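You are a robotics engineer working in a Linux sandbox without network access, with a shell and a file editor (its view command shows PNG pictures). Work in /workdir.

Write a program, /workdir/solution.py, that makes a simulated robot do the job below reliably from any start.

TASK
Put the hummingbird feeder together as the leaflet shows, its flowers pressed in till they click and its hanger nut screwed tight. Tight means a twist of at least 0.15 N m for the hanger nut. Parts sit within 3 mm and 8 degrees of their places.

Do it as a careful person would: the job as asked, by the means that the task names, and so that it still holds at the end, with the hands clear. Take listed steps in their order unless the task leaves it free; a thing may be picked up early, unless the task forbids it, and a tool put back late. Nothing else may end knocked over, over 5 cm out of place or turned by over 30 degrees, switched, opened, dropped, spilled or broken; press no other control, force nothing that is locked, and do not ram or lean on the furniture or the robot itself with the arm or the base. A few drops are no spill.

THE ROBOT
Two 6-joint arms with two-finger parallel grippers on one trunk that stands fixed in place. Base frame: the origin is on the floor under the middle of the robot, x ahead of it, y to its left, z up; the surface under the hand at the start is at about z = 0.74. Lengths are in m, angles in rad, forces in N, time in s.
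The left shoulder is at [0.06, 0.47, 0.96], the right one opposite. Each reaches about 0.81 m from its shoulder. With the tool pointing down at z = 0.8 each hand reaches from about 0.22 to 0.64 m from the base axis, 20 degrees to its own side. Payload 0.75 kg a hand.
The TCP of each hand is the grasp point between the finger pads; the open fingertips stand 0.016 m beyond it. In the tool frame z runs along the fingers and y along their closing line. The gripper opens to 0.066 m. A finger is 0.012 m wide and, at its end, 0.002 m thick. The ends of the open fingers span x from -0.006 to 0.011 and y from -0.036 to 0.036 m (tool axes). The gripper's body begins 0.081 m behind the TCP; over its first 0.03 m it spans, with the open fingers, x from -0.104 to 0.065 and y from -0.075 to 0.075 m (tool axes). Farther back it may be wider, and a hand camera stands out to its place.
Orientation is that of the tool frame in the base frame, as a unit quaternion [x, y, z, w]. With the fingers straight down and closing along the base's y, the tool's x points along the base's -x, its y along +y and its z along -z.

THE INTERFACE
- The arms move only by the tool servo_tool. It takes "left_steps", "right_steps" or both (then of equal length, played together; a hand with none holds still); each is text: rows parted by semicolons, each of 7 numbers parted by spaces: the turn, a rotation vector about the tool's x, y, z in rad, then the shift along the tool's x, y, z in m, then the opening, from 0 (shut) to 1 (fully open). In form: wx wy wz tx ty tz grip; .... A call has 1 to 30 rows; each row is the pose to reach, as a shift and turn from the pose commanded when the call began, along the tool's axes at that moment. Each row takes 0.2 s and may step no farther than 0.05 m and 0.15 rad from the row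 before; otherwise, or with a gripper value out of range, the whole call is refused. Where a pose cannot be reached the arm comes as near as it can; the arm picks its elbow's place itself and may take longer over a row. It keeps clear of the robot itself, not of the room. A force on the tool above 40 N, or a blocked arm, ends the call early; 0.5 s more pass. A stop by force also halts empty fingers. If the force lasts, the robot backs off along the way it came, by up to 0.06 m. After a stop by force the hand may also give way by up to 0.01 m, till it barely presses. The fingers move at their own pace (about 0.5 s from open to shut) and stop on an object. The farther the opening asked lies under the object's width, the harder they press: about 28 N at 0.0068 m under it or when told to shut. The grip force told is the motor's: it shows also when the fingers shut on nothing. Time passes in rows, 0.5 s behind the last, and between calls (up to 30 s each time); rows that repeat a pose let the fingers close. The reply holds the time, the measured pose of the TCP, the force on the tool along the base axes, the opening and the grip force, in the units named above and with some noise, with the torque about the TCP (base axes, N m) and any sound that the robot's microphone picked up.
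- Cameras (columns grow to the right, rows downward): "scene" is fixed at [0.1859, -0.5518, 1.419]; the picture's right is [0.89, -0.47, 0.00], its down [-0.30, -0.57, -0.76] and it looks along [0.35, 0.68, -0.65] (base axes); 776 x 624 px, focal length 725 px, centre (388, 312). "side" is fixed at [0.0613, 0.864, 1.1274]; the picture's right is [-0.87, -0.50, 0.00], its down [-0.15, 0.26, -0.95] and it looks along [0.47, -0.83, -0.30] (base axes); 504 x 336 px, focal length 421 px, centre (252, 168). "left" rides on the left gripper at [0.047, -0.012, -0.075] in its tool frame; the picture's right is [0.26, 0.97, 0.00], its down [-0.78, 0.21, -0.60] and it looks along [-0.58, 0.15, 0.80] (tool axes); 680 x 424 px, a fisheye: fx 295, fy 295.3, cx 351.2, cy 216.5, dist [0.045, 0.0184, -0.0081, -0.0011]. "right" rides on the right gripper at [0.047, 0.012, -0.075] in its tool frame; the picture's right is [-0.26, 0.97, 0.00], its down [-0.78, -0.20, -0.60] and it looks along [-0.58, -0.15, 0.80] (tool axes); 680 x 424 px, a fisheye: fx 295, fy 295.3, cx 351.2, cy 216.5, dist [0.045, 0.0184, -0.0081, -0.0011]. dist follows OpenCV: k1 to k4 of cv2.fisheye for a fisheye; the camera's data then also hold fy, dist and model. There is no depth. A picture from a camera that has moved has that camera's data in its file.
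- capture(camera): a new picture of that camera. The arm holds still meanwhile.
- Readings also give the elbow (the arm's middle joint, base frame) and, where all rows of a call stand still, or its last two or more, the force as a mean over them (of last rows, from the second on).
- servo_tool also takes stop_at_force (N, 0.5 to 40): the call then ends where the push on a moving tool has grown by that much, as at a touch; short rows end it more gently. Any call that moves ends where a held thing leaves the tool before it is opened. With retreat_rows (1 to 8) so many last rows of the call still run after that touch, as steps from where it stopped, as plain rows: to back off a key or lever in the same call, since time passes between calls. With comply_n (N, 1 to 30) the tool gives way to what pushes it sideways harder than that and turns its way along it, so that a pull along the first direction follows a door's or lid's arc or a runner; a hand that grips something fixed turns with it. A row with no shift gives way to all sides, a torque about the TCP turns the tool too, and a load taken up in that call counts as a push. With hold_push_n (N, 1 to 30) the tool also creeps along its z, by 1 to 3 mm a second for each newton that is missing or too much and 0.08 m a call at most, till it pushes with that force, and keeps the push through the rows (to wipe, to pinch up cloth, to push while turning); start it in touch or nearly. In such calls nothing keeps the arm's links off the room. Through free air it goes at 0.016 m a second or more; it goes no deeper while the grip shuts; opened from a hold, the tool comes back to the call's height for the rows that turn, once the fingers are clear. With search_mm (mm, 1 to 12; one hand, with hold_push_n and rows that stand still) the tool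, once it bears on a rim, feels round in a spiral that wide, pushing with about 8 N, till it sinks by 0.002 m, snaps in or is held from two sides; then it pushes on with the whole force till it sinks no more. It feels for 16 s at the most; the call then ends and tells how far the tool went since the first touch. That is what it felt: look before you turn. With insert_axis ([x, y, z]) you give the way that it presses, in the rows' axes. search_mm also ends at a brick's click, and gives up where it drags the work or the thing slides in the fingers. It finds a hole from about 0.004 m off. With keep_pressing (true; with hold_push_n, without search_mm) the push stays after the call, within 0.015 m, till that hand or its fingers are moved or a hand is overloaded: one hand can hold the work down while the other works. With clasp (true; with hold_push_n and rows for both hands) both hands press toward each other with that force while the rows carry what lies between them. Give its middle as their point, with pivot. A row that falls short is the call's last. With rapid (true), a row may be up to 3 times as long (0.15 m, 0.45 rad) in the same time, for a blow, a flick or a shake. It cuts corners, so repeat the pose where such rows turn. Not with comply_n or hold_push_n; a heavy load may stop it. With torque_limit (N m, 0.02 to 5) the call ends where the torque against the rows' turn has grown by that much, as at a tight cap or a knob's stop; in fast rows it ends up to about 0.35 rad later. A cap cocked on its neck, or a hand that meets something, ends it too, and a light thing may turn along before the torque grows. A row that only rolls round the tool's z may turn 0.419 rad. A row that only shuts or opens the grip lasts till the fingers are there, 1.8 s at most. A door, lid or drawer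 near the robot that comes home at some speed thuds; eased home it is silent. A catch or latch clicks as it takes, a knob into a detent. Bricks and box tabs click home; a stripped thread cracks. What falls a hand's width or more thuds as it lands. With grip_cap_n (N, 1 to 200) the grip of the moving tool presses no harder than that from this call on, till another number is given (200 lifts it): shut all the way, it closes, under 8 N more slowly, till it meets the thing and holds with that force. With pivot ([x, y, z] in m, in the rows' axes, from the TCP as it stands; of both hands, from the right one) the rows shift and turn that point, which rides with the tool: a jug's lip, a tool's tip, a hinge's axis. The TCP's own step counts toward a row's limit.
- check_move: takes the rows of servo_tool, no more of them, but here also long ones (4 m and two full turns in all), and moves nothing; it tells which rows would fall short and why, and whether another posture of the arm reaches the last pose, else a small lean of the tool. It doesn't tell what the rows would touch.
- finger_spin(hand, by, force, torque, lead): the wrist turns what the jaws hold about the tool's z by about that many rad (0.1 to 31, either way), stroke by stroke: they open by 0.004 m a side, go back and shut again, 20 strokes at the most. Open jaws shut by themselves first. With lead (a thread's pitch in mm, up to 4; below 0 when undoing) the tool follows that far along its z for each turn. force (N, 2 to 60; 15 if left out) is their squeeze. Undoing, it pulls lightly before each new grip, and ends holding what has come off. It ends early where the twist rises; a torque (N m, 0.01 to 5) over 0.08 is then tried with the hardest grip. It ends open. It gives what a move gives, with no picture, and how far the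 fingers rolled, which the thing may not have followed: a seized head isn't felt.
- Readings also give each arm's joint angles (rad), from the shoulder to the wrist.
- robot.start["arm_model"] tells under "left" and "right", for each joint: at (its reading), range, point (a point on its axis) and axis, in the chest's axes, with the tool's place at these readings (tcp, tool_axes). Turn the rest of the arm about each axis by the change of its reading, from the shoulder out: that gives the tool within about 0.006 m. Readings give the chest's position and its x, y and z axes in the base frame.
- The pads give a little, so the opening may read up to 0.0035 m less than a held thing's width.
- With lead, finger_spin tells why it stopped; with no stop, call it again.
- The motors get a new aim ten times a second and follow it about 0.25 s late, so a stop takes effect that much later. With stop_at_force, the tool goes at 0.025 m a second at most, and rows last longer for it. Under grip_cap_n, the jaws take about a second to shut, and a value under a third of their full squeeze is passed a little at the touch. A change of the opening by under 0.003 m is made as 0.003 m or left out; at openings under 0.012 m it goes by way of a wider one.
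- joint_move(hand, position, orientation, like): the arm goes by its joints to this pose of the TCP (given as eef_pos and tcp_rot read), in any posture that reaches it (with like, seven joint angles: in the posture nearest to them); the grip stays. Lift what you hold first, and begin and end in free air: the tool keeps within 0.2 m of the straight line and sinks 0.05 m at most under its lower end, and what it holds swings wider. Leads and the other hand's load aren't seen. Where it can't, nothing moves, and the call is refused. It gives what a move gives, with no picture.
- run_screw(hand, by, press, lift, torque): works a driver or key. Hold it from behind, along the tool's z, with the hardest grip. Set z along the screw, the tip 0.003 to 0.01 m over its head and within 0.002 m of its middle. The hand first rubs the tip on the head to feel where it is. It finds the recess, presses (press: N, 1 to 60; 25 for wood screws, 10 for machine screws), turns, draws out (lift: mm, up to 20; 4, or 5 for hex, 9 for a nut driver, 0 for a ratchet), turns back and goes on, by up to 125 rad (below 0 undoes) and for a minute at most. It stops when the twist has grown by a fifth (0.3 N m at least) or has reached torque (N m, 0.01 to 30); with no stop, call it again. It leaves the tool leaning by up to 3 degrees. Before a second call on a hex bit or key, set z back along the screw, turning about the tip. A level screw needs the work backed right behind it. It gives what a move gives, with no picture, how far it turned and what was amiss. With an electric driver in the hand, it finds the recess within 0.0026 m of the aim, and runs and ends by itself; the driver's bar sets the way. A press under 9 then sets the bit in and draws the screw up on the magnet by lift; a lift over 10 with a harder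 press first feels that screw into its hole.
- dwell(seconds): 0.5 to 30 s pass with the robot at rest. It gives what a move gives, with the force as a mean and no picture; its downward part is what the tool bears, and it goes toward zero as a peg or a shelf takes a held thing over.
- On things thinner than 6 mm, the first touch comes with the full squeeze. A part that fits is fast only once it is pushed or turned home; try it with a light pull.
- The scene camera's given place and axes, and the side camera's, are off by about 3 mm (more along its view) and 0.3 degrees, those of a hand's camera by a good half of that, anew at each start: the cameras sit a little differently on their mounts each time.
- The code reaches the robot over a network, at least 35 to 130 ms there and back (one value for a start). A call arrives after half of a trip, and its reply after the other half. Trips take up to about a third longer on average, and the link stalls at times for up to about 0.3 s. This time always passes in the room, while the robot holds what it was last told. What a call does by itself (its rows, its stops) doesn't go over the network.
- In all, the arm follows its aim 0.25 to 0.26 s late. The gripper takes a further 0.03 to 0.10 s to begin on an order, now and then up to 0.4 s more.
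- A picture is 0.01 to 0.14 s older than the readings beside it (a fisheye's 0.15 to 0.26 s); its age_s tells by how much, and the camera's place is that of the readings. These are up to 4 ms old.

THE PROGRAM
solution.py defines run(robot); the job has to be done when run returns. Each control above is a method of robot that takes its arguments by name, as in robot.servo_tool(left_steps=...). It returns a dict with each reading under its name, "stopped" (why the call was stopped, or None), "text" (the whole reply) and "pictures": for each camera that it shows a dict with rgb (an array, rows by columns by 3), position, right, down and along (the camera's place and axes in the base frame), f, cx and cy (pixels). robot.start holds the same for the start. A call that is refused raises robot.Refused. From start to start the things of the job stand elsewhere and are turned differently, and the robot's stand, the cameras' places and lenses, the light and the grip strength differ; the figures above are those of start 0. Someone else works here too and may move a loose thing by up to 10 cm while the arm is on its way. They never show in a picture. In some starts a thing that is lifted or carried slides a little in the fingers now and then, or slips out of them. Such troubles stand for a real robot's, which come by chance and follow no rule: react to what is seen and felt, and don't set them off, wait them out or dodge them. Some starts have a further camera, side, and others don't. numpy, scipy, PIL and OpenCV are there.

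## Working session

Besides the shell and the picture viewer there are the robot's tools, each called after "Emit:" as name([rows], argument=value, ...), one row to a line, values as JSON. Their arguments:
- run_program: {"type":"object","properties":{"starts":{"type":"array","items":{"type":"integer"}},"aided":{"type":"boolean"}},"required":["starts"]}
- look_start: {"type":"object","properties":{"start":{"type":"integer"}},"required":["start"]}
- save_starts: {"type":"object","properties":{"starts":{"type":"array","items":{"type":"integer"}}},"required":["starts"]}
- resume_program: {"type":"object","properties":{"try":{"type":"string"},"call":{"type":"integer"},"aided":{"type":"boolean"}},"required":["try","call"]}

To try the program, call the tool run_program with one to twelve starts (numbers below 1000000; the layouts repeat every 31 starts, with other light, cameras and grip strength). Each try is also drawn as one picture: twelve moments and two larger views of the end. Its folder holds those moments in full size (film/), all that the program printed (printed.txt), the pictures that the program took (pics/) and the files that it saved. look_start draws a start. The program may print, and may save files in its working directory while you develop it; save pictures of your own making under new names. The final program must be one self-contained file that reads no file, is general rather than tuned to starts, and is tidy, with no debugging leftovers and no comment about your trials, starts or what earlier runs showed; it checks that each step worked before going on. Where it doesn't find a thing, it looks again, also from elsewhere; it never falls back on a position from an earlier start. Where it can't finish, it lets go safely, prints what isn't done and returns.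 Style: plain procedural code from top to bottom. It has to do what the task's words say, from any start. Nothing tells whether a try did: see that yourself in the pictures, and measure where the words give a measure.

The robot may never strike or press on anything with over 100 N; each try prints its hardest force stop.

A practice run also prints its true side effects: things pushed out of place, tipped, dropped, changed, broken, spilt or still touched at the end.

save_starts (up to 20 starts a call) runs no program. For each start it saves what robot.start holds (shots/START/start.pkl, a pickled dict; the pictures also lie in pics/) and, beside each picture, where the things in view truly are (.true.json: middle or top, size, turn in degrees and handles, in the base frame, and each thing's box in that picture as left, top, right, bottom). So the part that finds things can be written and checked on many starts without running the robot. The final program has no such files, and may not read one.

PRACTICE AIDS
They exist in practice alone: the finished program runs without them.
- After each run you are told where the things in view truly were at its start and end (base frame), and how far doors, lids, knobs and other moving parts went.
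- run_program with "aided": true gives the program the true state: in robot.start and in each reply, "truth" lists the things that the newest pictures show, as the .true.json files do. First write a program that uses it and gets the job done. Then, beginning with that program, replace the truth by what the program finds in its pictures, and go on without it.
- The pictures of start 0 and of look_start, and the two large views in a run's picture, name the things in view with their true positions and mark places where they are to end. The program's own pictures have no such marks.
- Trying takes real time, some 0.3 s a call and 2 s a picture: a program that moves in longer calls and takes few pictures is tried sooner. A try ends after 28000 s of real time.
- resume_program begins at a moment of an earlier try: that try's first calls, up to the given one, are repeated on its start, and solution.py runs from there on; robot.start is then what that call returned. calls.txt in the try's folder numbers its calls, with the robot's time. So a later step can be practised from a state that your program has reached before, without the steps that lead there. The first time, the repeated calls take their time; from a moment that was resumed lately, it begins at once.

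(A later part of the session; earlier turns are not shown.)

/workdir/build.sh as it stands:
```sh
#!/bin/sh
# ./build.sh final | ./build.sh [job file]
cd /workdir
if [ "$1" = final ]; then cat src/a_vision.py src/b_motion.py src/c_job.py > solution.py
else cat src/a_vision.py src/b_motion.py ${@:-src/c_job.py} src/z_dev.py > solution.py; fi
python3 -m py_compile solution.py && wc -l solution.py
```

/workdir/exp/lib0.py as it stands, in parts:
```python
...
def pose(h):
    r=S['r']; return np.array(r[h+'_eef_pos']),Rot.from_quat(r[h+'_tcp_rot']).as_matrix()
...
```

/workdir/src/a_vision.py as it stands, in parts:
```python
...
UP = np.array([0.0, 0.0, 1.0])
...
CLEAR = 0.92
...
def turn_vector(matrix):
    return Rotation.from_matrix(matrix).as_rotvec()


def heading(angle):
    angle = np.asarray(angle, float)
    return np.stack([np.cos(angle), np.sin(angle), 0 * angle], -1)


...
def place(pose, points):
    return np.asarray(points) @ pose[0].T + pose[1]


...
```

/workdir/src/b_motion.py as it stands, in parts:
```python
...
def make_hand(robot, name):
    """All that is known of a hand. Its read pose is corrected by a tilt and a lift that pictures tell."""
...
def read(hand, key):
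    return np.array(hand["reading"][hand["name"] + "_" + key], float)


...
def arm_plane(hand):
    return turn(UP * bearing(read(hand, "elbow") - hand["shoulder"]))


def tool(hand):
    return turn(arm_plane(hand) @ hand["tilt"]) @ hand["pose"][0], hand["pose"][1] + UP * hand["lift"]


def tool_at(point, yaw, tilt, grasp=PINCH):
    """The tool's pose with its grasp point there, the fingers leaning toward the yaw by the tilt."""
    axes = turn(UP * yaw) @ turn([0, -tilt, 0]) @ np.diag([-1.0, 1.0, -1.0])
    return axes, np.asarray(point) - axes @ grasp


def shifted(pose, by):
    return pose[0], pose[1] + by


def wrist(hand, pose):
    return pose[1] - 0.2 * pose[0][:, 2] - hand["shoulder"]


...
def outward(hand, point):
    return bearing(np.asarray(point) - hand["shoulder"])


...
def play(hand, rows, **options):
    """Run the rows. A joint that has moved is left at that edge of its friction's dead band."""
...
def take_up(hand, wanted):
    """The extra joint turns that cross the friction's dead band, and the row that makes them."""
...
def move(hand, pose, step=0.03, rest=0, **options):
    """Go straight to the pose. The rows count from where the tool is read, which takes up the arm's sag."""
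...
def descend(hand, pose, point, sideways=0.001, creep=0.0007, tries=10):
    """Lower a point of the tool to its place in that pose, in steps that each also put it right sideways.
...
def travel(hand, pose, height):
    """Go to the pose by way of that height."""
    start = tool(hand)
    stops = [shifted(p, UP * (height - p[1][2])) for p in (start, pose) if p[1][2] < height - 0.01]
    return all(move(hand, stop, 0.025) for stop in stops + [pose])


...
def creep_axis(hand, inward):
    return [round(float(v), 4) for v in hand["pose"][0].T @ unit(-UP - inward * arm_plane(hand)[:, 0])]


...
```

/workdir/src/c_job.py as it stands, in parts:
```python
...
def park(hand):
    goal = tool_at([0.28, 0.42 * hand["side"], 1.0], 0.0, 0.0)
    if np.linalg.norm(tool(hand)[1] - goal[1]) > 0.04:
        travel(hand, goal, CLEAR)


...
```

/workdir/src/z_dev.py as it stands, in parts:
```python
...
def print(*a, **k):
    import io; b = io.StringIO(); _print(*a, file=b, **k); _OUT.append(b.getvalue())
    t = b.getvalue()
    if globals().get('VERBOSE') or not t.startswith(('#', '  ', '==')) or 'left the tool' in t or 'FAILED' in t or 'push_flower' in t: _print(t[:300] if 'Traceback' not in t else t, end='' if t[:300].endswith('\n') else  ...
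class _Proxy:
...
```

```bash
cd /workdir && for v in A B C D; do grep "^$v " runs/030_start2/dev.txt | sort -t'[' -k2 -n; done; grep "^E" runs/030_start2/dev.txt; grep -i "out of reach" runs/030_start2/dev.txt | cut -c1-200 | head -5
```

```text
A F [-15.5  -0.2   0.1] e0 [-2.4  1.1 -2.2] drift [ 0.2 -0.  -0.7] then [ 1.1 -0.1 -0.4]
A F [-12.4  -0.9   0.8] e0 [-0.1  0.   0.6] drift [-0.4  0.2 -1.2] then [ 1.5  0.3 -0.1]
A F [-9.3 -1.1  1.6] e0 [-0.5 -0.  -1.2] drift [ 0.1  0.1 -1. ] then [ 0.2  0.2 -1. ]
A F [-7.6 -0.1  1.1] e0 [-0.3  0.   0.4] drift [-0.   0.6 -0.8] then [ 0.5  0.1 -1.9]
A F [-6.   0.8  1.7] e0 [-0.4 -1.  -1.9] drift [-1.   0.1 -2.2] then [1.7 0.  0.2]
A F [-4.7 -1.3  2.2] e0 [-2.  -0.1 -1.1] drift [ 0.5  0.  -0.2] then [-0.3  0.  -1.7]
A F [-4.6  0.1  1.5] e0 [ 0.7 -2.1 -1.1] drift [1.2 0.1 0.2] then [ 0.4 -0.1 -0.1]
A F [ 1.8 -0.1  1.9] e0 [ 0.4 -0.9 -1.6] drift [-0.3  0.1 -0.5] then [-0.4  0.4 -0.9]
A F [ 2.2 -0.1  1.8] e0 [ 0.2  0.3 -0.2] drift [ 0.2 -0.  -0.3] then [ 0.2 -0.  -2. ]
A F [2.3 1.  2.3] e0 [-0.5  0.6  0.3] drift [-0.   0.1 -1.2] then [-0.1  0.1 -1.1]
A F [2.6 0.5 1.6] e0 [-0.5 -0.9 -1.3] drift [ 0.5  0.1 -0.2] then [-1.1 -0.1 -2.1]
A F [2.6 0.5 2.6] e0 [-0.4  0.5 -1.4] drift [-0.4 -0.1 -1.1] then [-0.6 -0.2 -1.5]
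A F [ 3.  -0.7  1.9] e0 [ 0.9 -1.6 -2.1] drift [-0.5  0.1 -1.3] then [-0.5  0.2 -1.3]
A F [ 5.2 -0.   0.8] e0 [ 0.3  1.3 -1.1] drift [ 0.4  0.  -0.1] then [-0.5 -0.2 -1.4]
A F [13.2  0.5 -2.8] e0 [-0.2  0.2 -2.5] drift [-0.1  0.7 -0.5] then [ 0.1 -0.  -0.6]
B F [-10.4  -0.7   0.7] e0 [ 0.2  0.4 -0.9] drift [-2.6  0.1 -6.8] then [ 0.2  0.1 -0.6]
B F [-7.7  0.   0.8] e0 [-0.5 -0.2 -0.7] drift [-0.8  0.3 -2.3] then [ 0.3  0.1 -0.3]
B F [-7.1  0.3  1.8] e0 [-0.3 -0.6 -0. ] drift [-0.3  0.3 -2. ] then [-0.1  0.  -0.5]
B F [-2.2  0.6  0.7] e0 [-1.4 -0.3 -3.2] drift [-2.3 -0.1 -2.7] then [-0.4 -0.  -0.3]
B F [-1.5 -0.6  2.9] e0 [-0.6  0.2  0.6] drift [-1.8  0.1 -2.9] then [-1.4  0.2 -1.6]
B F [-0.8  0.6  1.8] e0 [-1.9 -0.3 -4.2] drift [-2.5  0.2 -4.8] then [-0.6  0.2 -2. ]
B F [0.2 0.5 2.3] e0 [-0.9  0.  -2.1] drift [-0.9  0.2 -2.1] then [ 0.1  0.  -0.4]
B F [2.2 0.4 2.3] e0 [-0.1 -0.4  0.5] drift [-1.5 -0.2 -2.1] then [-1.3  0.2 -2. ]
B F [ 3.8 -0.9  2.1] e0 [-0.4  0.7 -3. ] drift [-0.8  0.  -2.6] then [ 0.2  0.1 -0.3]
B F [ 9.8 -0.4 -2.4] e0 [-0.9  0.8 -2.1] drift [-2.  -0.  -2.8] then [ 0.1  0.2 -0.8]
B F [11.1 -0.3 -1.6] e0 [-2.   0.6 -1.6] drift [-3.   0.5 -5.3] then [0.9 0.2 0.6]
B F [11.9 -0.1 -1.6] e0 [ 0.1 -1.7 -1.6] drift [-2.7 -0.1 -1.5] then [0.5 0.  0.1]
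B F [12.7 -0.6 -2.1] e0 [ 1.4 -0.2 -1.1] drift [-2.6  0.2 -3. ] then [0.7 0.1 0.2]
B F [13.8  1.4 -1.8] e0 [-0.7  2.9 -2.1] drift [-3.   0.3 -4.8] then [-0.5 -0.3 -1. ]
B F [17.2 -0.5 -2.2] e0 [-1.5 -0.7 -1.6] drift [-2.1  0.3 -3.6] then [0.2 0.1 0. ]
C F [-18.2   1.   -0.2] e0 [-1.9 -0.8 -3. ] drift [ -5.8   0.2 -14.2] then [-1.2  0.1 -3.5]
C F [-18.    0.4  -0.1] e0 [-1.7  0.5 -2.5] drift [ -5.9  -0.5 -14.4] then [ 0.7 -0.   0.2]
C F [-12.8  -0.4   1.1] e0 [-0.3 -1.3 -1. ] drift [-2.9 -0.  -5.4] then [0.7 0.1 0.1]
C F [-9.6  0.9  2. ] e0 [0.6 0.2 0.4] drift [-2.7 -0.3 -7.7] then [-0.3 -0.2 -1.2]
C F [-9.   0.3  0.4] e0 [ 0.3 -0.2 -1.6] drift [-0.8  1.1 -2.6] then [ 0.2  0.1 -0.2]
C F [-5.9  1.1  1.3] e0 [0.5 0.  0.4] drift [-0.9  0.1 -2.7] then [-1.   0.3 -2. ]
C F [-4.7 -0.3  1.4] e0 [0.6 0.4 0.4] drift [-4.2  0.6 -6.8] then [1.1 0.  0. ]
C F [-1.1 -0.1  2.6] e0 [-0.3  0.2  0.8] drift [-4.2 -0.3 -9.4] then [-0.7  0.  -2.2]
C F [-1.   0.3  1.2] e0 [ 0.5 -0.5 -0.1] drift [-1.3  0.4 -3.7] then [-0.5  0.6 -1.7]
C F [1.2 0.2 1.7] e0 [-0.4 -0.3  0.9] drift [-0.8 -0.1 -1.5] then [ 0.7  0.1 -0.4]
C F [ 1.9 -0.5  3.5] e0 [-0.4  0.2 -0. ] drift [-0.3  0.2 -1.9] then [-0.7 -0.1 -1.5]
C F [2.7 0.6 1.6] e0 [ 0.1 -0.7 -2. ] drift [-1.2 -0.1 -2.9] then [ 0.4  0.  -0.1]
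C F [ 3.7 -0.2  1.4] e0 [ 1.  -0.1 -1.4] drift [-0.9 -0.  -2.3] then [ 0.1 -0.  -0.1]
C F [10.4  0.7 -1.3] e0 [0.3 0.5 0.2] drift [-1.2 -0.1 -3.2] then [-0.9  0.3 -2.5]
C F [17.  -0.3 -1.9] e0 [ 0.  -0.5 -4.8] drift [-3.1 -0.3 -1.9] then [ 0.4 -0.   0.2]
D F [-7.1 -0.1  1.8] e0 [-1.5 -2.  -1. ] drift [ 1.2  1.1 -3.5] then [0. 0. 0.]
D F [-6.9 -0.2  3. ] e0 [-1.6 -1.2 -2.4] drift [ 1.7  1.5 -2.8] then [0. 0. 0.]
D F [-6.6 -0.2  2.5] e0 [-1.4  1.1 -1.6] drift [ 1.3  0.9 -3.8] then [0. 0. 0.]
D F [-2.5  0.4  2.3] e0 [-0.5 -0.2 -1.3] drift [ 0.3  2.2 -4.1] then [0. 0. 0.]
D F [-1.7 -1.1  1. ] e0 [ 0.4 -2.1 -1.3] drift [-1.   3.1 -3.7] then [0. 0. 0.]
D F [ 0.8 -0.2  3. ] e0 [-0.4 -0.5 -0.1] drift [-0.6 -2.2 -5.9] then [0. 0. 0.]
D F [1.  0.5 1.5] e0 [ 0.4 -0.3  0.1] drift [-3.5 -0.1 -9.4] then [0. 0. 0.]
D F [ 1.1 -0.2  1.8] e0 [-1.3  0.2 -1.5] drift [-0.2  0.1 -5.7] then [0. 0. 0.]
D F [ 1.1 -0.5  2.7] e0 [-0.1  0.7  0.4] drift [ 0.3 -0.6 -7.2] then [0. 0. 0.]
D F [ 1.4 -0.8  1.6] e0 [-0.  -1.5 -1.4] drift [ 1.1  1.1 -4.1] then [0. 0. 0.]
D F [1.8 0.8 2.4] e0 [ 0.1  0.3 -1.4] drift [-0.2 -0.3 -3.8] then [0. 0. 0.]
D F [ 2.1 -0.8  2.5] e0 [-0.1  0.4  0.8] drift [ 0.4  0.6 -6.5] then [0. 0. 0.]
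D F [2.1 0.9 1.8] e0 [ 1.3  3.4 -1.7] drift [-2.9 -1.5 -6.1] then [0. 0. 0.]
D F [ 4.6 -1.2  1.2] e0 [-1.  -1.7 -1.3] drift [ 1.5  2.3 -2.1] then [0. 0. 0.]
D F [11.4 -0.4 -3.3] e0 [ 0.   0.5 -0.5] drift [ 0.3 -0.1 -2.3] then [0. 0. 0.]
E [-1.  -0.6 12.6] [-0.3 -0.5 11.4] [ 0.8 -0.7 11.4] [ 2.  -0.6 11.7] [-0.9 -0.8  5.2] [-1.6 -0.5  4.4] [-1.4 -0.3  4.2]
E [-0.8  0.9 12.9] [-0.7 -0.  11.4] [-0.5 -0.   9.4] [ 0.2 -0.2  8.1] [ 1.1 -0.2  8.5] [ 2.6 -0.   8.4] [-0.5 -0.2  3.1]
E [-0.3  0.4 11.3] [-0.2  0.4  9.9] [-0.   0.5  8.3] [0.2 0.6 6.6] [-0.3  0.6  5.6] [0.1 0.5 2.8] [-0.3  0.7  1.8]
E [-2.2  1.1 10.1] [-1.7  1.1  7.2] [-0.3  1.1  5.6] [-0.2  0.9  3.3] [ 1.2 -0.2  4. ] [ 2.6 -0.3  4. ] [-0.8  0.2 -1.1]
E [-0.5  0.8 12. ] [-0.2  0.9 10.4] [0.3 0.9 8.9] [1.4 1.  9.2] [2.7 1.3 9.1] [-1.2  1.4  3.6] [-1.5 -0.   2.9]
E [-0.8  0.2  7.7] [-0.6  0.3  7.7] [-1.   0.5  5.4] [-1.4  0.2  3.1] [0.3 0.1 1.7] [0.3 0.1 0.1] [1.9 0.3 0.1]
E [-1.2 -0.3  9.7] [-0.9 -0.4  9.9] [-0.6 -0.3 10.1] [ 0.  -0.4 10.5] [ 0.5 -0.4 10.7] [ 2.1 -0.5 11.2] [ 0.4 -0.6  8.4]
E [-0.2 -1.4 10.8] [ 0.1 -1.5  9.8] [ 0.5 -1.6  9.7] [-0.8 -1.6  7.2] [-0.7 -0.6  6.1] [-0.3  0.1  5.3] [-0.2  0.1  3.4]
E [-0.2 -0.1 12.5] [-0.9  0.  10.9] [1.5 0.1 9.5] [2.2 0.9 8.8] [-1.8  1.   2.3] [-1.8  1.   2.3] [-0.4  1.1  3.2]
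E [-1.2 -1.7 10.5] [-1.6 -2.   8.9] [-2.6 -2.   5.3] [-0.3 -0.4  3.2] [-0.  -0.2  1.9] [ 0.5 -0.   0.7] [ 1.9 -0.3  0.9]
E [-0.7 -1.5 10.4] [-0.8 -1.8  9.4] [-0.6 -0.2  7.2] [-0.2  0.   5.8] [0.1 0.1 4.8] [ 1.3 -0.   4.5] [3.4 0.2 5.2]
E [-0.2 -0.3 11.5] [ 0.5 -0.4 11.2] [ 0.4 -0.4  9.5] [ 0.2 -0.4  8.7] [-1.3 -0.3  5.8] [-2.4 -0.   2.4] [-2.  -0.  -1.5]
E [ 0.1 -0.4 12.6] [-1.5 -0.8  9.3] [-2.5 -0.9  6.1] [-0.5 -0.6  4.5] [-0.5 -0.9  3.5] [-0.3 -0.8  1.8] [-0.  -0.9 -0.5]
E [-0.8  0.4  8.4] [-0.8  0.9  8.4] [-0.5  1.   8.8] [-0.   1.1  9.2] [1.3 1.2 9.4] [1.  1.2 5.9] [-0.5  0.9  2.2]
E [-0.6 -0.5 11.9] [ 0.6 -0.5 12.5] [ 1.4 -0.3 12. ] [-1.6 -0.5  3.5] [-1.5 -0.5  3.8] [ 0.9 -0.5  8.9] [ 1.8 -0.4  7.8]
END rel 0 dish -61
   [685 servo_tool] right hand out of reach, approached as far as the arm can: row 5 (row 5: the arm is stretched; short by 0.004 m and 0.017 rad)
```

```bash
cd /workdir && cat > tools/tau.py <<'E'
import sys,pickle,glob,numpy as np
np.set_printoptions(precision=2,suppress=True,linewidth=200)
for run in sys.argv[1:]:
  L=pickle.load(open(glob.glob('runs/%s*'%run)[0]+'/log.pkl','rb'))
  for h,s in (('left',1),('right',-1)):
    sh=np.array([.06,.47*s,.96]); rows=[]; prev=None
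    for k,a,e in L:
        if h+'_elbow' not in e: continue
        q=np.array(e[h+'_joint angles'])
        if h+'_steps' in a and len(a)==1 and prev is not None:
            el=np.array(e[h+'_elbow']); p=np.array(e[h+'_eef_pos']); F=np.array(e[h+'_contact_force']); T=np.array(e[h+'_torque'])
            b=np.arctan2(el[1]-sh[1],el[0]-sh[0]); ac=np.array([-np.sin(b),np.cos(b),0])
            tau=[ax@(np.cross(p-pt,F)+T) for ax,pt in ((np.array([0,0,1.]),sh),(ac,sh),(ac,el))]
            if p[2]>0.81: rows.append([*tau,*(q-prev)[[0,1,3]]])
        prev=q
    R=np.array(rows)
    if len(R)<20: continue
    for j in range(3):
        out=[]
        for lo,hi in ((-9,-.02),(-.02,-.003),(-.003,.003),(.003,.02),(.02,9)):
            m=(R[:,3+j]>lo)&(R[:,3+j]<=hi)
            out.append('%3d %s'%(m.sum(),np.percentile(R[m,j],[10,50,90])) if m.sum() else '-')
        print(run,h[0],'j',j,' | '.join(out))
E
python3 tools/tau.py 030 029_start1 029_start4 029_start5
```

```text
030 r j 0  27 [-0.48  0.16  0.77] |  24 [-0.1   0.21  0.83] | 399 [-0.58  0.    0.46] |  33 [-0.59 -0.36  0.07] |  34 [-0.54 -0.27  0.19]
030 r j 1  44 [-0.59  0.25  2.44] |  10 [-1.69 -0.99 -0.07] | 144 [-1.9  -1.29  0.19] | 199 [-1.93 -1.43  0.78] | 120 [-1.91 -1.53  1.35]
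030 r j 2  44 [1.58 3.3  3.67] |  28 [0.66 2.87 3.76] | 118 [-1.39 -0.38  2.48] | 166 [-2.04 -1.36 -0.46] | 161 [-3.43 -1.4  -0.97]
029_start1 l j 0   8 [-0.17  0.01  0.06] |  20 [-0.49 -0.23  0.18] | 269 [-0.31  0.    0.42] |  11 [-0.22  0.07  0.41] |   6 [0.06 0.22 0.39]
029_start1 l j 1  33 [0.02 1.35 2.29] |  17 [-2.16 -0.2   1.81] | 172 [-1.37  0.08  0.79] |  73 [-1.41 -0.46  0.43] |  19 [-1.16  0.39  1.04]
029_start1 l j 2  30 [0.97 1.4  2.98] |  52 [-0.04  1.73  2.74] | 164 [-1.17  0.51  1.93] |  50 [-2.73 -1.13 -0.56] |  18 [-2.56 -0.63  2.49]
029_start1 r j 0  13 [-0.21  0.06  0.25] |   7 [-0.04  0.4   0.67] |  53 [-0.46 -0.07  0.39] |   3 [-0.39 -0.17  0.08] |  13 [-0.57 -0.32  0.01]
029_start1 r j 1  33 [-0.01  1.97  2.74] |   2 [-0.35 -0.29 -0.22] |  17 [-1.88 -1.11  0.21] |  15 [-1.92 -1.36  0.76] |  22 [-0.85  0.76  1.26]
029_start1 r j 2  32 [0.98 1.69 3.46] |  10 [1.18 1.77 3.45] |  15 [-1.34 -0.78  2.54] |  11 [-1.61 -1.37 -0.47] |  21 [-2.74 -1.03  2.12]
029_start4 l j 0  14 [-0.41 -0.14 -0.04] |  19 [-0.56 -0.31  0.09] | 290 [-0.36 -0.03  0.3 ] |  18 [-0.01  0.25  0.39] |  11 [-0.44  0.17  0.53]
029_start4 l j 1  43 [-0.18  1.75  2.47] |  18 [-0.16  0.08  2.05] | 183 [-1.21  0.    0.61] |  78 [-1.42 -0.87  0.56] |  30 [-1.32  0.45  1.66]
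029_start4 l j 2  41 [1.34 1.94 3.73] |  37 [1.1  1.62 2.77] | 198 [-1.4   0.49  2.18] |  55 [-2.75 -1.36 -0.9 ] |  21 [-2.55 -1.4   1.1 ]
029_start4 r j 0   9 [-0.18  0.04  0.15] |   6 [0.17 0.52 1.19] |  35 [-0.74 -0.01  0.65] |   4 [-0.62 -0.06  0.25] |  15 [-0.66 -0.27  0.28]
029_start4 r j 1  25 [-0.1   1.88  2.84] |   3 [0.72 1.85 2.76] |  10 [-1.98 -1.35  0.09] |  12 [-1.87 -0.28  0.53] |  19 [-0.75  0.42  1.37]
029_start4 r j 2  28 [1.06 2.03 3.44] |   9 [0.89 1.96 2.85] |   9 [-1.13  0.04  1.97] |   7 [-2.28 -1.74 -0.79] |  16 [-2.7   0.7   2.74]
029_start5 l j 0  10 [-0.27 -0.16 -0.07] |  24 [-0.65 -0.3  -0.04] | 328 [-0.32  0.08  0.38] |  23 [0.02 0.28 0.49] |  10 [-0.09  0.17  0.34]
029_start5 l j 1  41 [-0.2   1.91  2.38] |  22 [-0.07  1.86  2.3 ] | 195 [-1.46 -0.05  0.7 ] | 112 [-1.39 -0.22  0.75] |  25 [-1.19  0.66  1.32]
029_start5 l j 2  43 [1.3  1.73 3.41] |  50 [1.2  2.36 3.1 ] | 219 [-1.28  0.31  2.54] |  65 [-2.76 -1.5  -0.95] |  18 [-2.75 -1.    2.16]
029_start5 r j 0  15 [-0.36  0.02  0.29] |  11 [-0.39  0.26  0.75] |  45 [-0.46  0.05  0.61] |   7 [-0.3  -0.07  0.83] |  15 [-1.01 -0.41  0.21]
029_start5 r j 1  34 [-0.26  2.1   3.01] |   6 [0.06 1.06 2.22] |  15 [-1.37 -0.19  1.14] |  13 [-1.31 -0.22  0.92] |  25 [-0.98  0.66  1.49]
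029_start5 r j 2  38 [1.14 1.88 3.5 ] |   9 [0.95 2.67 3.53] |  15 [0.08 1.37 2.65] |   8 [-2.43 -1.37 -0.44] |  23 [-3.21 -1.09  2.65]
```

```bash
cd /workdir && cat > exp/e31.py <<'E'
def run(robot):
    hands = [make_hand(robot, n) for n in ("left", "right")]
    left, hand = hands
    park(left)
    rng = np.random.default_rng(2)
    for i in range(80):
        v = 'ABCD'[i % 4]
        p = np.array([0.32, 0.03, 0.82]) + heading(rng.uniform(0, 6.28)) * 0.05
        goal = tool_at(p, outward(hand, p) - rng.uniform(0.1, 0.6), rng.uniform(0.2, 0.45))
        pt = np.array([0.003, 0, 0.03])
        move(hand, shifted(goal, UP * 0.03 + rng.normal(size=3) * [.003, .003, 0]), 0.025)
        A = arm_plane(hand)
        err = lambda: (place(tool(hand), pt) - place(goal, pt)) @ A * 1e3
        descend(hand, goal, pt, 0.0008)
        F = read(hand, "contact_force") @ A
        e0 = err(); sl = hand["slack"].copy()
        w = wrist(hand, hand["pose"])
        pure = -w[2] / np.hypot(w[0], w[1])
        inward, row = 0.12, np.zeros(6)
        if v == 'B': row = take_up(hand, np.array([0, 1, 1.]))[1]
        if v == 'C':
            hand["slack"][2] = np.interp(F[0], [-13, 2], [-0.005, 0.005]); hand["slack"][1] = np.interp(F[2], [-2.5, 1], [-0.011, 0.011])
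            row = take_up(hand, np.array([0, 1, 1.]))[1]
        if v == 'D': inward = pure; row = take_up(hand, np.array([0, 1, 0.]))[1]
        play(hand, [row] * 4, hold_push_n=3, insert_axis=creep_axis(hand, inward))
        print(v, 'F', F, 'sl', sl * 1e3, 'pure %.2f' % pure, 'e0', e0, 'drift', err() - e0)
E
./build.sh src/c_job.py exp/e31.py; sed -i "s/if globals().get('VERBOSE') or not t.startswith(('#', '  ', '=='))/if globals().get('VERBOSE') or not t.startswith(('#', '  ', '==', 'A ', 'B ', 'C ', 'D ', 'E '))/" src/z_dev.py;  ./build.sh src/c_job.py exp/e31.py
```

```text
1307 solution.py
1307 solution.py
```

Emit:
run_program(starts=[2], aided=true)

```text
start 2: the program ran to its end; ended at 683 s after 586 calls; force stops 0; side effects: none; picture: runs/031_start2/film.png
truly, at the start (base frame, m): feeder dish middle [0.492, 0.105, 0.789], turned -61.0 degrees; feeder cover middle [0.45, 0.359, 0.755], turned -101.0 degrees; ant moat cup middle [0.626, -0.114, 0.754], turned -112.0 degrees; flower port middle [0.327, -0.088, 0.761], turned -61.0 degrees; flower port middle [0.35, -0.129, 0.761], turned -61.0 degrees; flower port middle [0.373, -0.17, 0.761], turned -61.0 degrees; flower port middle [0.396, -0.211, 0.761], turned -61.0 degrees; flower port middle [0.419, -0.252, 0.761], turned -61.0 degrees; hanger nut middle [0.489, -0.12, 0.766], turned -61.0 degrees; flower holder middle [0.373, -0.17, 0.749], turned -61.0 degrees
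truly, at the end (base frame, m): feeder dish middle [0.492, 0.105, 0.789], turned -61.0 degrees; feeder cover middle [0.45, 0.359, 0.755], turned -101.0 degrees; ant moat cup middle [0.626, -0.114, 0.754], turned -112.0 degrees; flower port middle [0.327, -0.088, 0.761], turned -61.0 degrees; flower port middle [0.35, -0.129, 0.761], turned -61.0 degrees; flower port middle [0.373, -0.17, 0.761], turned -61.0 degrees; flower port middle [0.396, -0.211, 0.761], turned -61.0 degrees; flower port middle [0.419, -0.252, 0.761], turned -61.0 degrees; hanger nut middle [0.489, -0.12, 0.766], turned -61.0 degrees; flower holder middle [0.373, -0.17, 0.749], turned -61.0 degrees; feeder leaflet middle [0.771, 0.146, 0.873], turned -92.0 degrees
END rel 0 dish -61
```

```bash
cd /workdir && for v in A B C D; do grep "^$v " runs/031_start2/dev.txt | sort -t'[' -k2 -n; done; grep -i "out of reach" runs/031_start2/dev.txt | cut -c1-200 | head -5
```

```text
A F [-7.3  0.2  0.7] sl [ 3. 11. -5.] pure -0.10 e0 [-0.5  0.1 -1. ] drift [ 3.   1.2 -5.5]
A F [-5.9  0.3  2.7] sl [-3.   9.9  5. ] pure -0.10 e0 [-3.1 -0.3 -4.1] drift [ 0.6  0.9 -8. ]
A F [-4.4 -1.6  2.9] sl [ 3. 11.  5.] pure -0.12 e0 [-0.6 -0.2 -0.9] drift [ 2.6  0.1 -8.1]
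A F [-3.3 -0.3  2.6] sl [ 3. 11.  5.] pure -0.12 e0 [-0.7 -0.7 -1.1] drift [ 1.4 -0.3 -8.8]
A F [-2.9  0.4  2.7] sl [-3. 11.  5.] pure -0.12 e0 [-0.6 -0.5  0.2] drift [ -1.    0.3 -10.6]
A F [-0.3 -0.4  2.3] sl [-3.   9.6  5. ] pure -0.13 e0 [-1.1 -0.2 -1.4] drift [-0.9 -0.1 -8.9]
A F [-0.1  0.2  1.9] sl [-2.3 11.   5. ] pure -0.13 e0 [-0.2 -0.6  0.7] drift [ 0.2 -0.2 -8.7]
A F [ 0.3 -0.3  1.6] sl [-3.  11.   3.8] pure -0.12 e0 [-0.3  0.1 -0.9] drift [ -1.8  -0.5 -10.6]
A F [0.3 0.7 2.4] sl [-3.  11.   4.5] pure -0.12 e0 [-0.3 -0.   0. ] drift [ -0.4  -0.  -10.5]
A F [ 0.4 -0.1  3. ] sl [-0.8 11.   5. ] pure -0.10 e0 [ 0.  -0.5  0.3] drift [ -1.    0.3 -10.5]
A F [0.5 0.7 1.4] sl [-1.7  9.6  5. ] pure -0.11 e0 [-0.1 -0.2 -0.3] drift [-0.8  0.5 -8.3]
A F [1.3 1.1 2.8] sl [-3.  11.   4.2] pure -0.12 e0 [0.4 0.2 0.8] drift [ -1.4  -1.1 -10.5]
A F [1.6 0.3 2.5] sl [ 3. 11.  5.] pure -0.14 e0 [-0.1  0.5  0.4] drift [-0.9  0.1 -9.6]
A F [ 2.1 -0.3  2.8] sl [ 3.  10.1  5. ] pure -0.12 e0 [ 0.6 -0.4 -0.9] drift [-1.   0.2 -9.4]
A F [ 2.4 -0.6  2.9] sl [ 3. 11.  5.] pure -0.11 e0 [ 0.7 -0.1 -0.3] drift [-1.6  0.1 -9.4]
A F [ 2.6 -1.3  2.2] sl [ 3. 11.  5.] pure -0.11 e0 [ 0.8  0.  -0.6] drift [-0.9  0.1 -9.5]
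A F [ 3.3 -0.1  2.6] sl [-1.7 10.2  5. ] pure -0.11 e0 [-2.9 -1.4 -2.6] drift [ -1.5  -0.2 -10.4]
A F [ 3.5 -0.1  1.9] sl [ 2. 11.  5.] pure -0.11 e0 [-0.3  0.6 -0.4] drift [-0.1 -0.1 -7.5]
A F [ 7.6 -1.2 -3.3] sl [ 3.  -9.9  5. ] pure -0.11 e0 [-0.5 -1.7  0.2] drift [ 1.7 -0.2 -0.6]
A F [14.9  0.1 -1.4] sl [  3. -11.   5.] pure -0.12 e0 [ 0.  -0.7  0.3] drift [-0.6  0.4 -6.3]
B F [-13.2   0.3   1. ] sl [ 1.6 11.  -5. ] pure -0.10 e0 [0.3 0.1 0.1] drift [-0.9 -1.7 -9.2]
B F [-11.7  -0.2  -0.1] sl [-1.2 11.  -5. ] pure -0.12 e0 [ 0.5 -0.3  0.2] drift [-0.8 -1.  -8.5]
B F [-10.4  -0.1   1. ] sl [ 3. 11. -5.] pure -0.11 e0 [-1.5 -0.6 -2.3] drift [ 0.4  0.2 -9.1]
B F [-9.5 -0.2  0.8] sl [-3. 11. -5.] pure -0.14 e0 [-0.4 -0.1  0.7] drift [ 0.5  0.  -8.5]
B F [-9.5 -0.4  1.5] sl [ 1.4 11.  -5. ] pure -0.11 e0 [ 0.1 -0.4 -1.5] drift [ 0.1  0.  -9.1]
B F [-9.3 -0.8  1.2] sl [-1. 11.  5.] pure -0.10 e0 [-1.5  0.5 -1.8] drift [ 2.5  0.8 -7.6]
B F [-8.9 -0.4  1.6] sl [ 2.2 11.  -4.8] pure -0.11 e0 [ 0.   0.4 -0.5] drift [ -3.8  -0.1 -14.8]
B F [-5.6  0.9  2.3] sl [-3.  11.   4.4] pure -0.13 e0 [-0.5  1.  -1.9] drift [ 2.1  0.3 -7.5]
B F [-2.6  0.2  2.1] sl [ 3. 11.  5.] pure -0.12 e0 [-0.7  0.4  0.5] drift [ 0.4  0.3 -9.1]
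B F [-2.  -0.8  2.1] sl [-2.8 11.   5. ] pure -0.11 e0 [ 0.3 -0.3  0.7] drift [-0.7  0.  -9.7]
B F [ 1.4 -0.3  2.1] sl [ 0.  10.2  5. ] pure -0.12 e0 [ 0.1  1.4 -1.6] drift [-1.3  0.2 -9.1]
B F [ 1.8 -0.   0.8] sl [3.  9.3 5. ] pure -0.11 e0 [-0.3 -0.4  0.1] drift [ -1.    0.4 -10.1]
B F [ 1.8 -0.9  2. ] sl [-0.7 10.9  5. ] pure -0.10 e0 [ 0.3 -0.5  0.9] drift [ -1.5   0.3 -10.2]
B F [2.2 0.1 2.8] sl [3.  9.4 5. ] pure -0.11 e0 [0.  0.8 0.6] drift [ -0.5   0.8 -10.6]
B F [ 5.4 -0.4  1.5] sl [ 3. 11.  5.] pure -0.11 e0 [0.2 0.3 0.6] drift [-0.7  0.7 -7.8]
B F [ 5.6 -1.   1.6] sl [3.  9.8 5. ] pure -0.11 e0 [-0.5  0.2 -2.5] drift [-0.4  0.2 -6.5]
B F [10.8 -0.5 -3.6] sl [  0.6 -11.    5. ] pure -0.11 e0 [-0.8 -0.7 -2.6] drift [-0.1 -0.5 -7.7]
B F [14.5  1.1 -2.2] sl [ -3.  -10.6   5. ] pure -0.11 e0 [-1.2 -1.7 -3.2] drift [ 0.6 -1.  -7.5]
B F [16.6  0.3 -2.1] sl [ -2.1 -11.    5. ] pure -0.10 e0 [-2.3 -0.  -7.4] drift [ 0.7 -0.1 -5.5]
B F [18.3  0.1 -2.8] sl [ -1.4 -11.    5. ] pure -0.11 e0 [-0.4 -0.7  0.1] drift [ 0.3  0.1 -5.6]
C F [-16.2   0.2   0.7] sl [ 2.7 11.  -5. ] pure -0.11 e0 [-0.1  0.1 -0.4] drift [ -0.4   0.6 -10.4]
C F [-12.8  -0.2   1.4] sl [ 3. 11. -5.] pure -0.10 e0 [-0.3 -0.7 -0.2] drift [ 0.1  0.  -9.2]
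C F [-12.2   0.3   0.8] sl [ 3. 11. -5.] pure -0.10 e0 [-0.7  1.2 -1.5] drift [ -2.   -1.1 -13.1]
C F [-11.3  -1.3   0.7] sl [ 3. 11.  5.] pure -0.10 e0 [-2.  -1.3 -2.5] drift [ -1.7   0.7 -11. ]
C F [-7.6  1.4  2. ] sl [-3. 11. -5.] pure -0.13 e0 [ 0.1 -0.2 -2.3] drift [ 0.1 -0.2 -8.9]
C F [-4.7  0.5  2.4] sl [-3.  11.  -3.7] pure -0.11 e0 [0.4 0.2 0.2] drift [ 1.9 -0.4 -7. ]
C F [-4.7 -0.1  1.7] sl [ 3. 11. -5.] pure -0.11 e0 [-0.5 -0.5 -1.2] drift [ 1.8  0.4 -7.8]
C F [-4.1 -0.3  2.8] sl [-0.9 11.   3.9] pure -0.11 e0 [-2.7 -0.3 -2.1] drift [ 0.3  0.2 -9.5]
C F [-2.1  0.3  2.9] sl [-3. 11.  5.] pure -0.12 e0 [-1.  -0.5 -1.8] drift [  0.5  -0.  -10.8]
C F [-1.8  0.9  4. ] sl [-0.7 11.   4.8] pure -0.11 e0 [-0.1 -0.8 -0.6] drift [ -1.    0.2 -10.7]
C F [-1.3  1.   1.1] sl [-2.9 11.  -5. ] pure -0.12 e0 [-1.2 -1.1 -1.4] drift [ 1.4  0.1 -6.2]
C F [-1.1 -0.4  2.9] sl [ 3. 11.  5.] pure -0.12 e0 [-0.1  0.4  0. ] drift [ -1.2   0.3 -10.2]
C F [-0.7 -0.4  2.5] sl [ 3. 11.  5.] pure -0.11 e0 [-0.1 -0.3 -1. ] drift [ 0.   0.5 -9.3]
C F [-0.5 -1.4  1.3] sl [ 3.  10.4  5. ] pure -0.10 e0 [-0.6 -0.2 -2.3] drift [-1.7  1.1 -8.7]
C F [0.9 0.  3.3] sl [-0.9 11.   5. ] pure -0.11 e0 [ 0.6 -0.5 -0.3] drift [ -1.3   0.4 -11.1]
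C F [ 1.3 -1.   2.7] sl [ 2.1 11.   5. ] pure -0.13 e0 [ 0.5 -0.1 -0.9] drift [ -1.   -0.1 -10.7]
C F [1.6 0.4 2.1] sl [-3.   9.8  5. ] pure -0.13 e0 [ 0.4  0.6 -1.4] drift [-1.4  0.4 -9. ]
C F [2.3 0.3 2.7] sl [ 3.  10.4  5. ] pure -0.13 e0 [0.5 0.1 0.1] drift [-1.   0.  -8.4]
C F [11.6 -0.7 -3.3] sl [  3. -11.   5.] pure -0.13 e0 [-1.1  0.8 -1.3] drift [ 0.3  0.7 -7.8]
C F [12.  -1.1 -2. ] sl [  3. -11.   5.] pure -0.11 e0 [-0.9 -0.8 -2.6] drift [-0.1 -0.3 -7.2]
D F [-13.9   0.3   0. ] sl [-3. 11. -5.] pure -0.11 e0 [-0.3 -0.4  0.2] drift [ 2.8  0.1 -8.5]
D F [-12.5  -0.    0.6] sl [-3. 11. -5.] pure -0.11 e0 [-0.7 -0.2  0.3] drift [  0.3  -0.7 -11.2]
D F [-12.5  -0.7   1.5] sl [ 3. 11. -5.] pure -0.12 e0 [-1.  -0.1 -1.2] drift [ 3.4  0.4 -7.4]
D F [-11.4  -1.1   1.2] sl [ 3. 11. -5.] pure -0.11 e0 [-0.9 -0.4 -1.2] drift [  1.2   0.4 -11.1]
D F [-10.9  -0.1   1.1] sl [ 1.6 11.  -5. ] pure -0.11 e0 [-0.5  0.2 -2.1] drift [  1.6   0.2 -10.1]
D F [-10.   -0.3   1.3] sl [-3. 11. -5.] pure -0.13 e0 [-1.8  1.4 -1.1] drift [ 0.7 -0.1 -7.9]
D F [-9.7  0.   1.3] sl [ 2.3 11.  -5. ] pure -0.13 e0 [ 0.   0.6 -1.6] drift [ 1.   0.  -8.4]
D F [-9.4 -1.1  1.5] sl [ 3. 11. -5.] pure -0.11 e0 [-0.1  0.2 -0.4] drift [ 0.9  0.2 -9.4]
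D F [-8.1  0.7  1.9] sl [-3. 11. -5.] pure -0.13 e0 [-1.  -0.1 -1.2] drift [ 1.6  0.  -6.7]
D F [-5.8  0.2  0.9] sl [ 2.3 11.   3.9] pure -0.11 e0 [-2.3  0.4 -1.2] drift [ 0.6  0.4 -9.2]
D F [-4.9 -1.9  1.3] sl [ 3. 11. -5.] pure -0.12 e0 [-0.3 -0.2 -1.2] drift [ 0.6  0.2 -9.8]
D F [-2.3 -0.1  2.7] sl [-3.  11.   4.4] pure -0.12 e0 [-1.4  1.9 -2.9] drift [ 1.6  0.1 -8.4]
D F [-1.8  0.8  1.3] sl [-3. 11. -5.] pure -0.13 e0 [-0.3 -0.2  0.6] drift [ 0.7 -0.2 -8. ]
D F [-0.9  0.4  3.2] sl [ 2.3 11.   5. ] pure -0.12 e0 [-0.1  0.   0.1] drift [  0.4   0.4 -10.1]
D F [-0.5  1.7  2.3] sl [-3.  10.7  5. ] pure -0.13 e0 [-0.4 -0.9 -2. ] drift [ 1.1 -0.  -7.2]
D F [ 0.4 -0.8  2.5] sl [ 3.  10.2  5. ] pure -0.10 e0 [ 0.7  0.7 -1.1] drift [  1.    0.7 -11.3]
D F [1.4 0.7 2.9] sl [-3. 11.  5.] pure -0.13 e0 [ 0.1  0.5 -0.2] drift [ 0.8  0.  -8.1]
D F [3.2 0.7 2.1] sl [-2.2 11.   5. ] pure -0.11 e0 [-1.3 -0.4 -2. ] drift [  0.9  -0.  -10.4]
D F [13.7 -1.4 -2.8] sl [  3. -11.   5.] pure -0.10 e0 [ 1.4 -1.6 -3.1] drift [ -1.8   0.5 -11.5]
D F [15.8 -0.5 -2.2] sl [  3. -11.   5.] pure -0.11 e0 [-0.7 -2.8 -1.7] drift [ 1.7  0.1 -7.4]
```

```bash
cd /workdir && cat > exp/e32.py <<'E'
def run(robot):
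    hands = [make_hand(robot, n) for n in ("left", "right")]
    left, hand = hands
    park(left)
    travel(hand, tool_at([0.33, -0.05, 0.9], 0.8, 0.3), CLEAR)
    def ok(pose):
        start = hand["pose"]
        way = np.concatenate([turn_vector(start[0].T @ pose[0]), (pose[1] - start[1]) @ start[0]])
        r = robot.check_move(right_steps=" ".join("%.4f" % v for v in way) + " 0.5")
        t = r["text"]
        return 'B' if 'body' in t else 'S' if 'stretched' in t else '?' if 'short by' in t else '.', t
    print(ok(tool_at([0.22, 0.15, 0.78], 1.0, 0.5))[1][-400:])
    for tilt, dy in ((0.3, -0.3), (0.5, -0.3), (0.5, -0.7), (0.5, 0.1)):
        print('tilt', tilt, 'yaw', dy, 'x from .21 by .02')
        for y in (0.0, 0.05, 0.1, 0.15, 0.2):
            s = ''
            for x in np.arange(0.21, 0.34, 0.02):
                p = np.array([x, y, 0.775])
                s += ok(tool_at(p, outward(hand, p) + dy, tilt))[0]
            print('y %.2f' % y, s)
E
./build.sh src/c_job.py exp/e32.py
```

```text
1301 solution.py
```

Emit:
run_program(starts=[2], aided=true)

```text
start 2: the program ran to its end; ended at 22 s after 145 calls; force stops 0; side effects: none; picture: runs/032_start2/film.png
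truly, at the start (base frame, m): feeder dish middle [0.492, 0.105, 0.789], turned -61.0 degrees; feeder cover middle [0.45, 0.359, 0.755], turned -101.0 degrees; ant moat cup middle [0.626, -0.114, 0.754], turned -112.0 degrees; flower port middle [0.327, -0.088, 0.761], turned -61.0 degrees; flower port middle [0.35, -0.129, 0.761], turned -61.0 degrees; flower port middle [0.373, -0.17, 0.761], turned -61.0 degrees; flower port middle [0.396, -0.211, 0.761], turned -61.0 degrees; flower port middle [0.419, -0.252, 0.761], turned -61.0 degrees; hanger nut middle [0.489, -0.12, 0.766], turned -61.0 degrees; flower holder middle [0.373, -0.17, 0.749], turned -61.0 degrees
truly, at the end (base frame, m): feeder dish middle [0.492, 0.105, 0.789], turned -61.0 degrees; feeder cover middle [0.45, 0.359, 0.755], turned -101.0 degrees; ant moat cup middle [0.626, -0.114, 0.754], turned -112.0 degrees; flower port middle [0.327, -0.088, 0.761], turned -61.0 degrees; flower port middle [0.35, -0.129, 0.761], turned -61.0 degrees; flower port middle [0.373, -0.17, 0.761], turned -61.0 degrees; flower port middle [0.396, -0.211, 0.761], turned -61.0 degrees; flower port middle [0.419, -0.252, 0.761], turned -61.0 degrees; hanger nut middle [0.489, -0.12, 0.766], turned -61.0 degrees; flower holder middle [0.373, -0.17, 0.749], turned -61.0 degrees
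right hand would fall short: row 1 (row 1: the arm would meet the robot's body; short by 0.047 m and 0.052 rad; no clear posture reaches the last pose from here)
tilt 0.3 yaw -0.3 x from .21 by .02
y 0.00 BBB....
y 0.05 BBB....
y 0.10 BB.....
y 0.15 BBB.???
y 0.20 B??????
tilt 0.5 yaw -0.3 x from .21 by .02
y 0.00 BBB....
y 0.05 BBB....
y 0.10 BBB....
y 0.15 BBB....
y 0.20 BBB????
tilt 0.5 yaw -0.7 x from .21 by .02
y 0.00 BBBB...
y 0.05 BBBB...
y 0.10 BBB....
y 0.15 BBB...?
y 0.20 BB?????
tilt 0.5 yaw 0.1 x from .21 by .02
y 0.00 BB.....
y 0.05 BB.....
y 0.10 BB.....
y 0.15 BB.....
y 0.20 BB?????
END rel 0 dish -61
```

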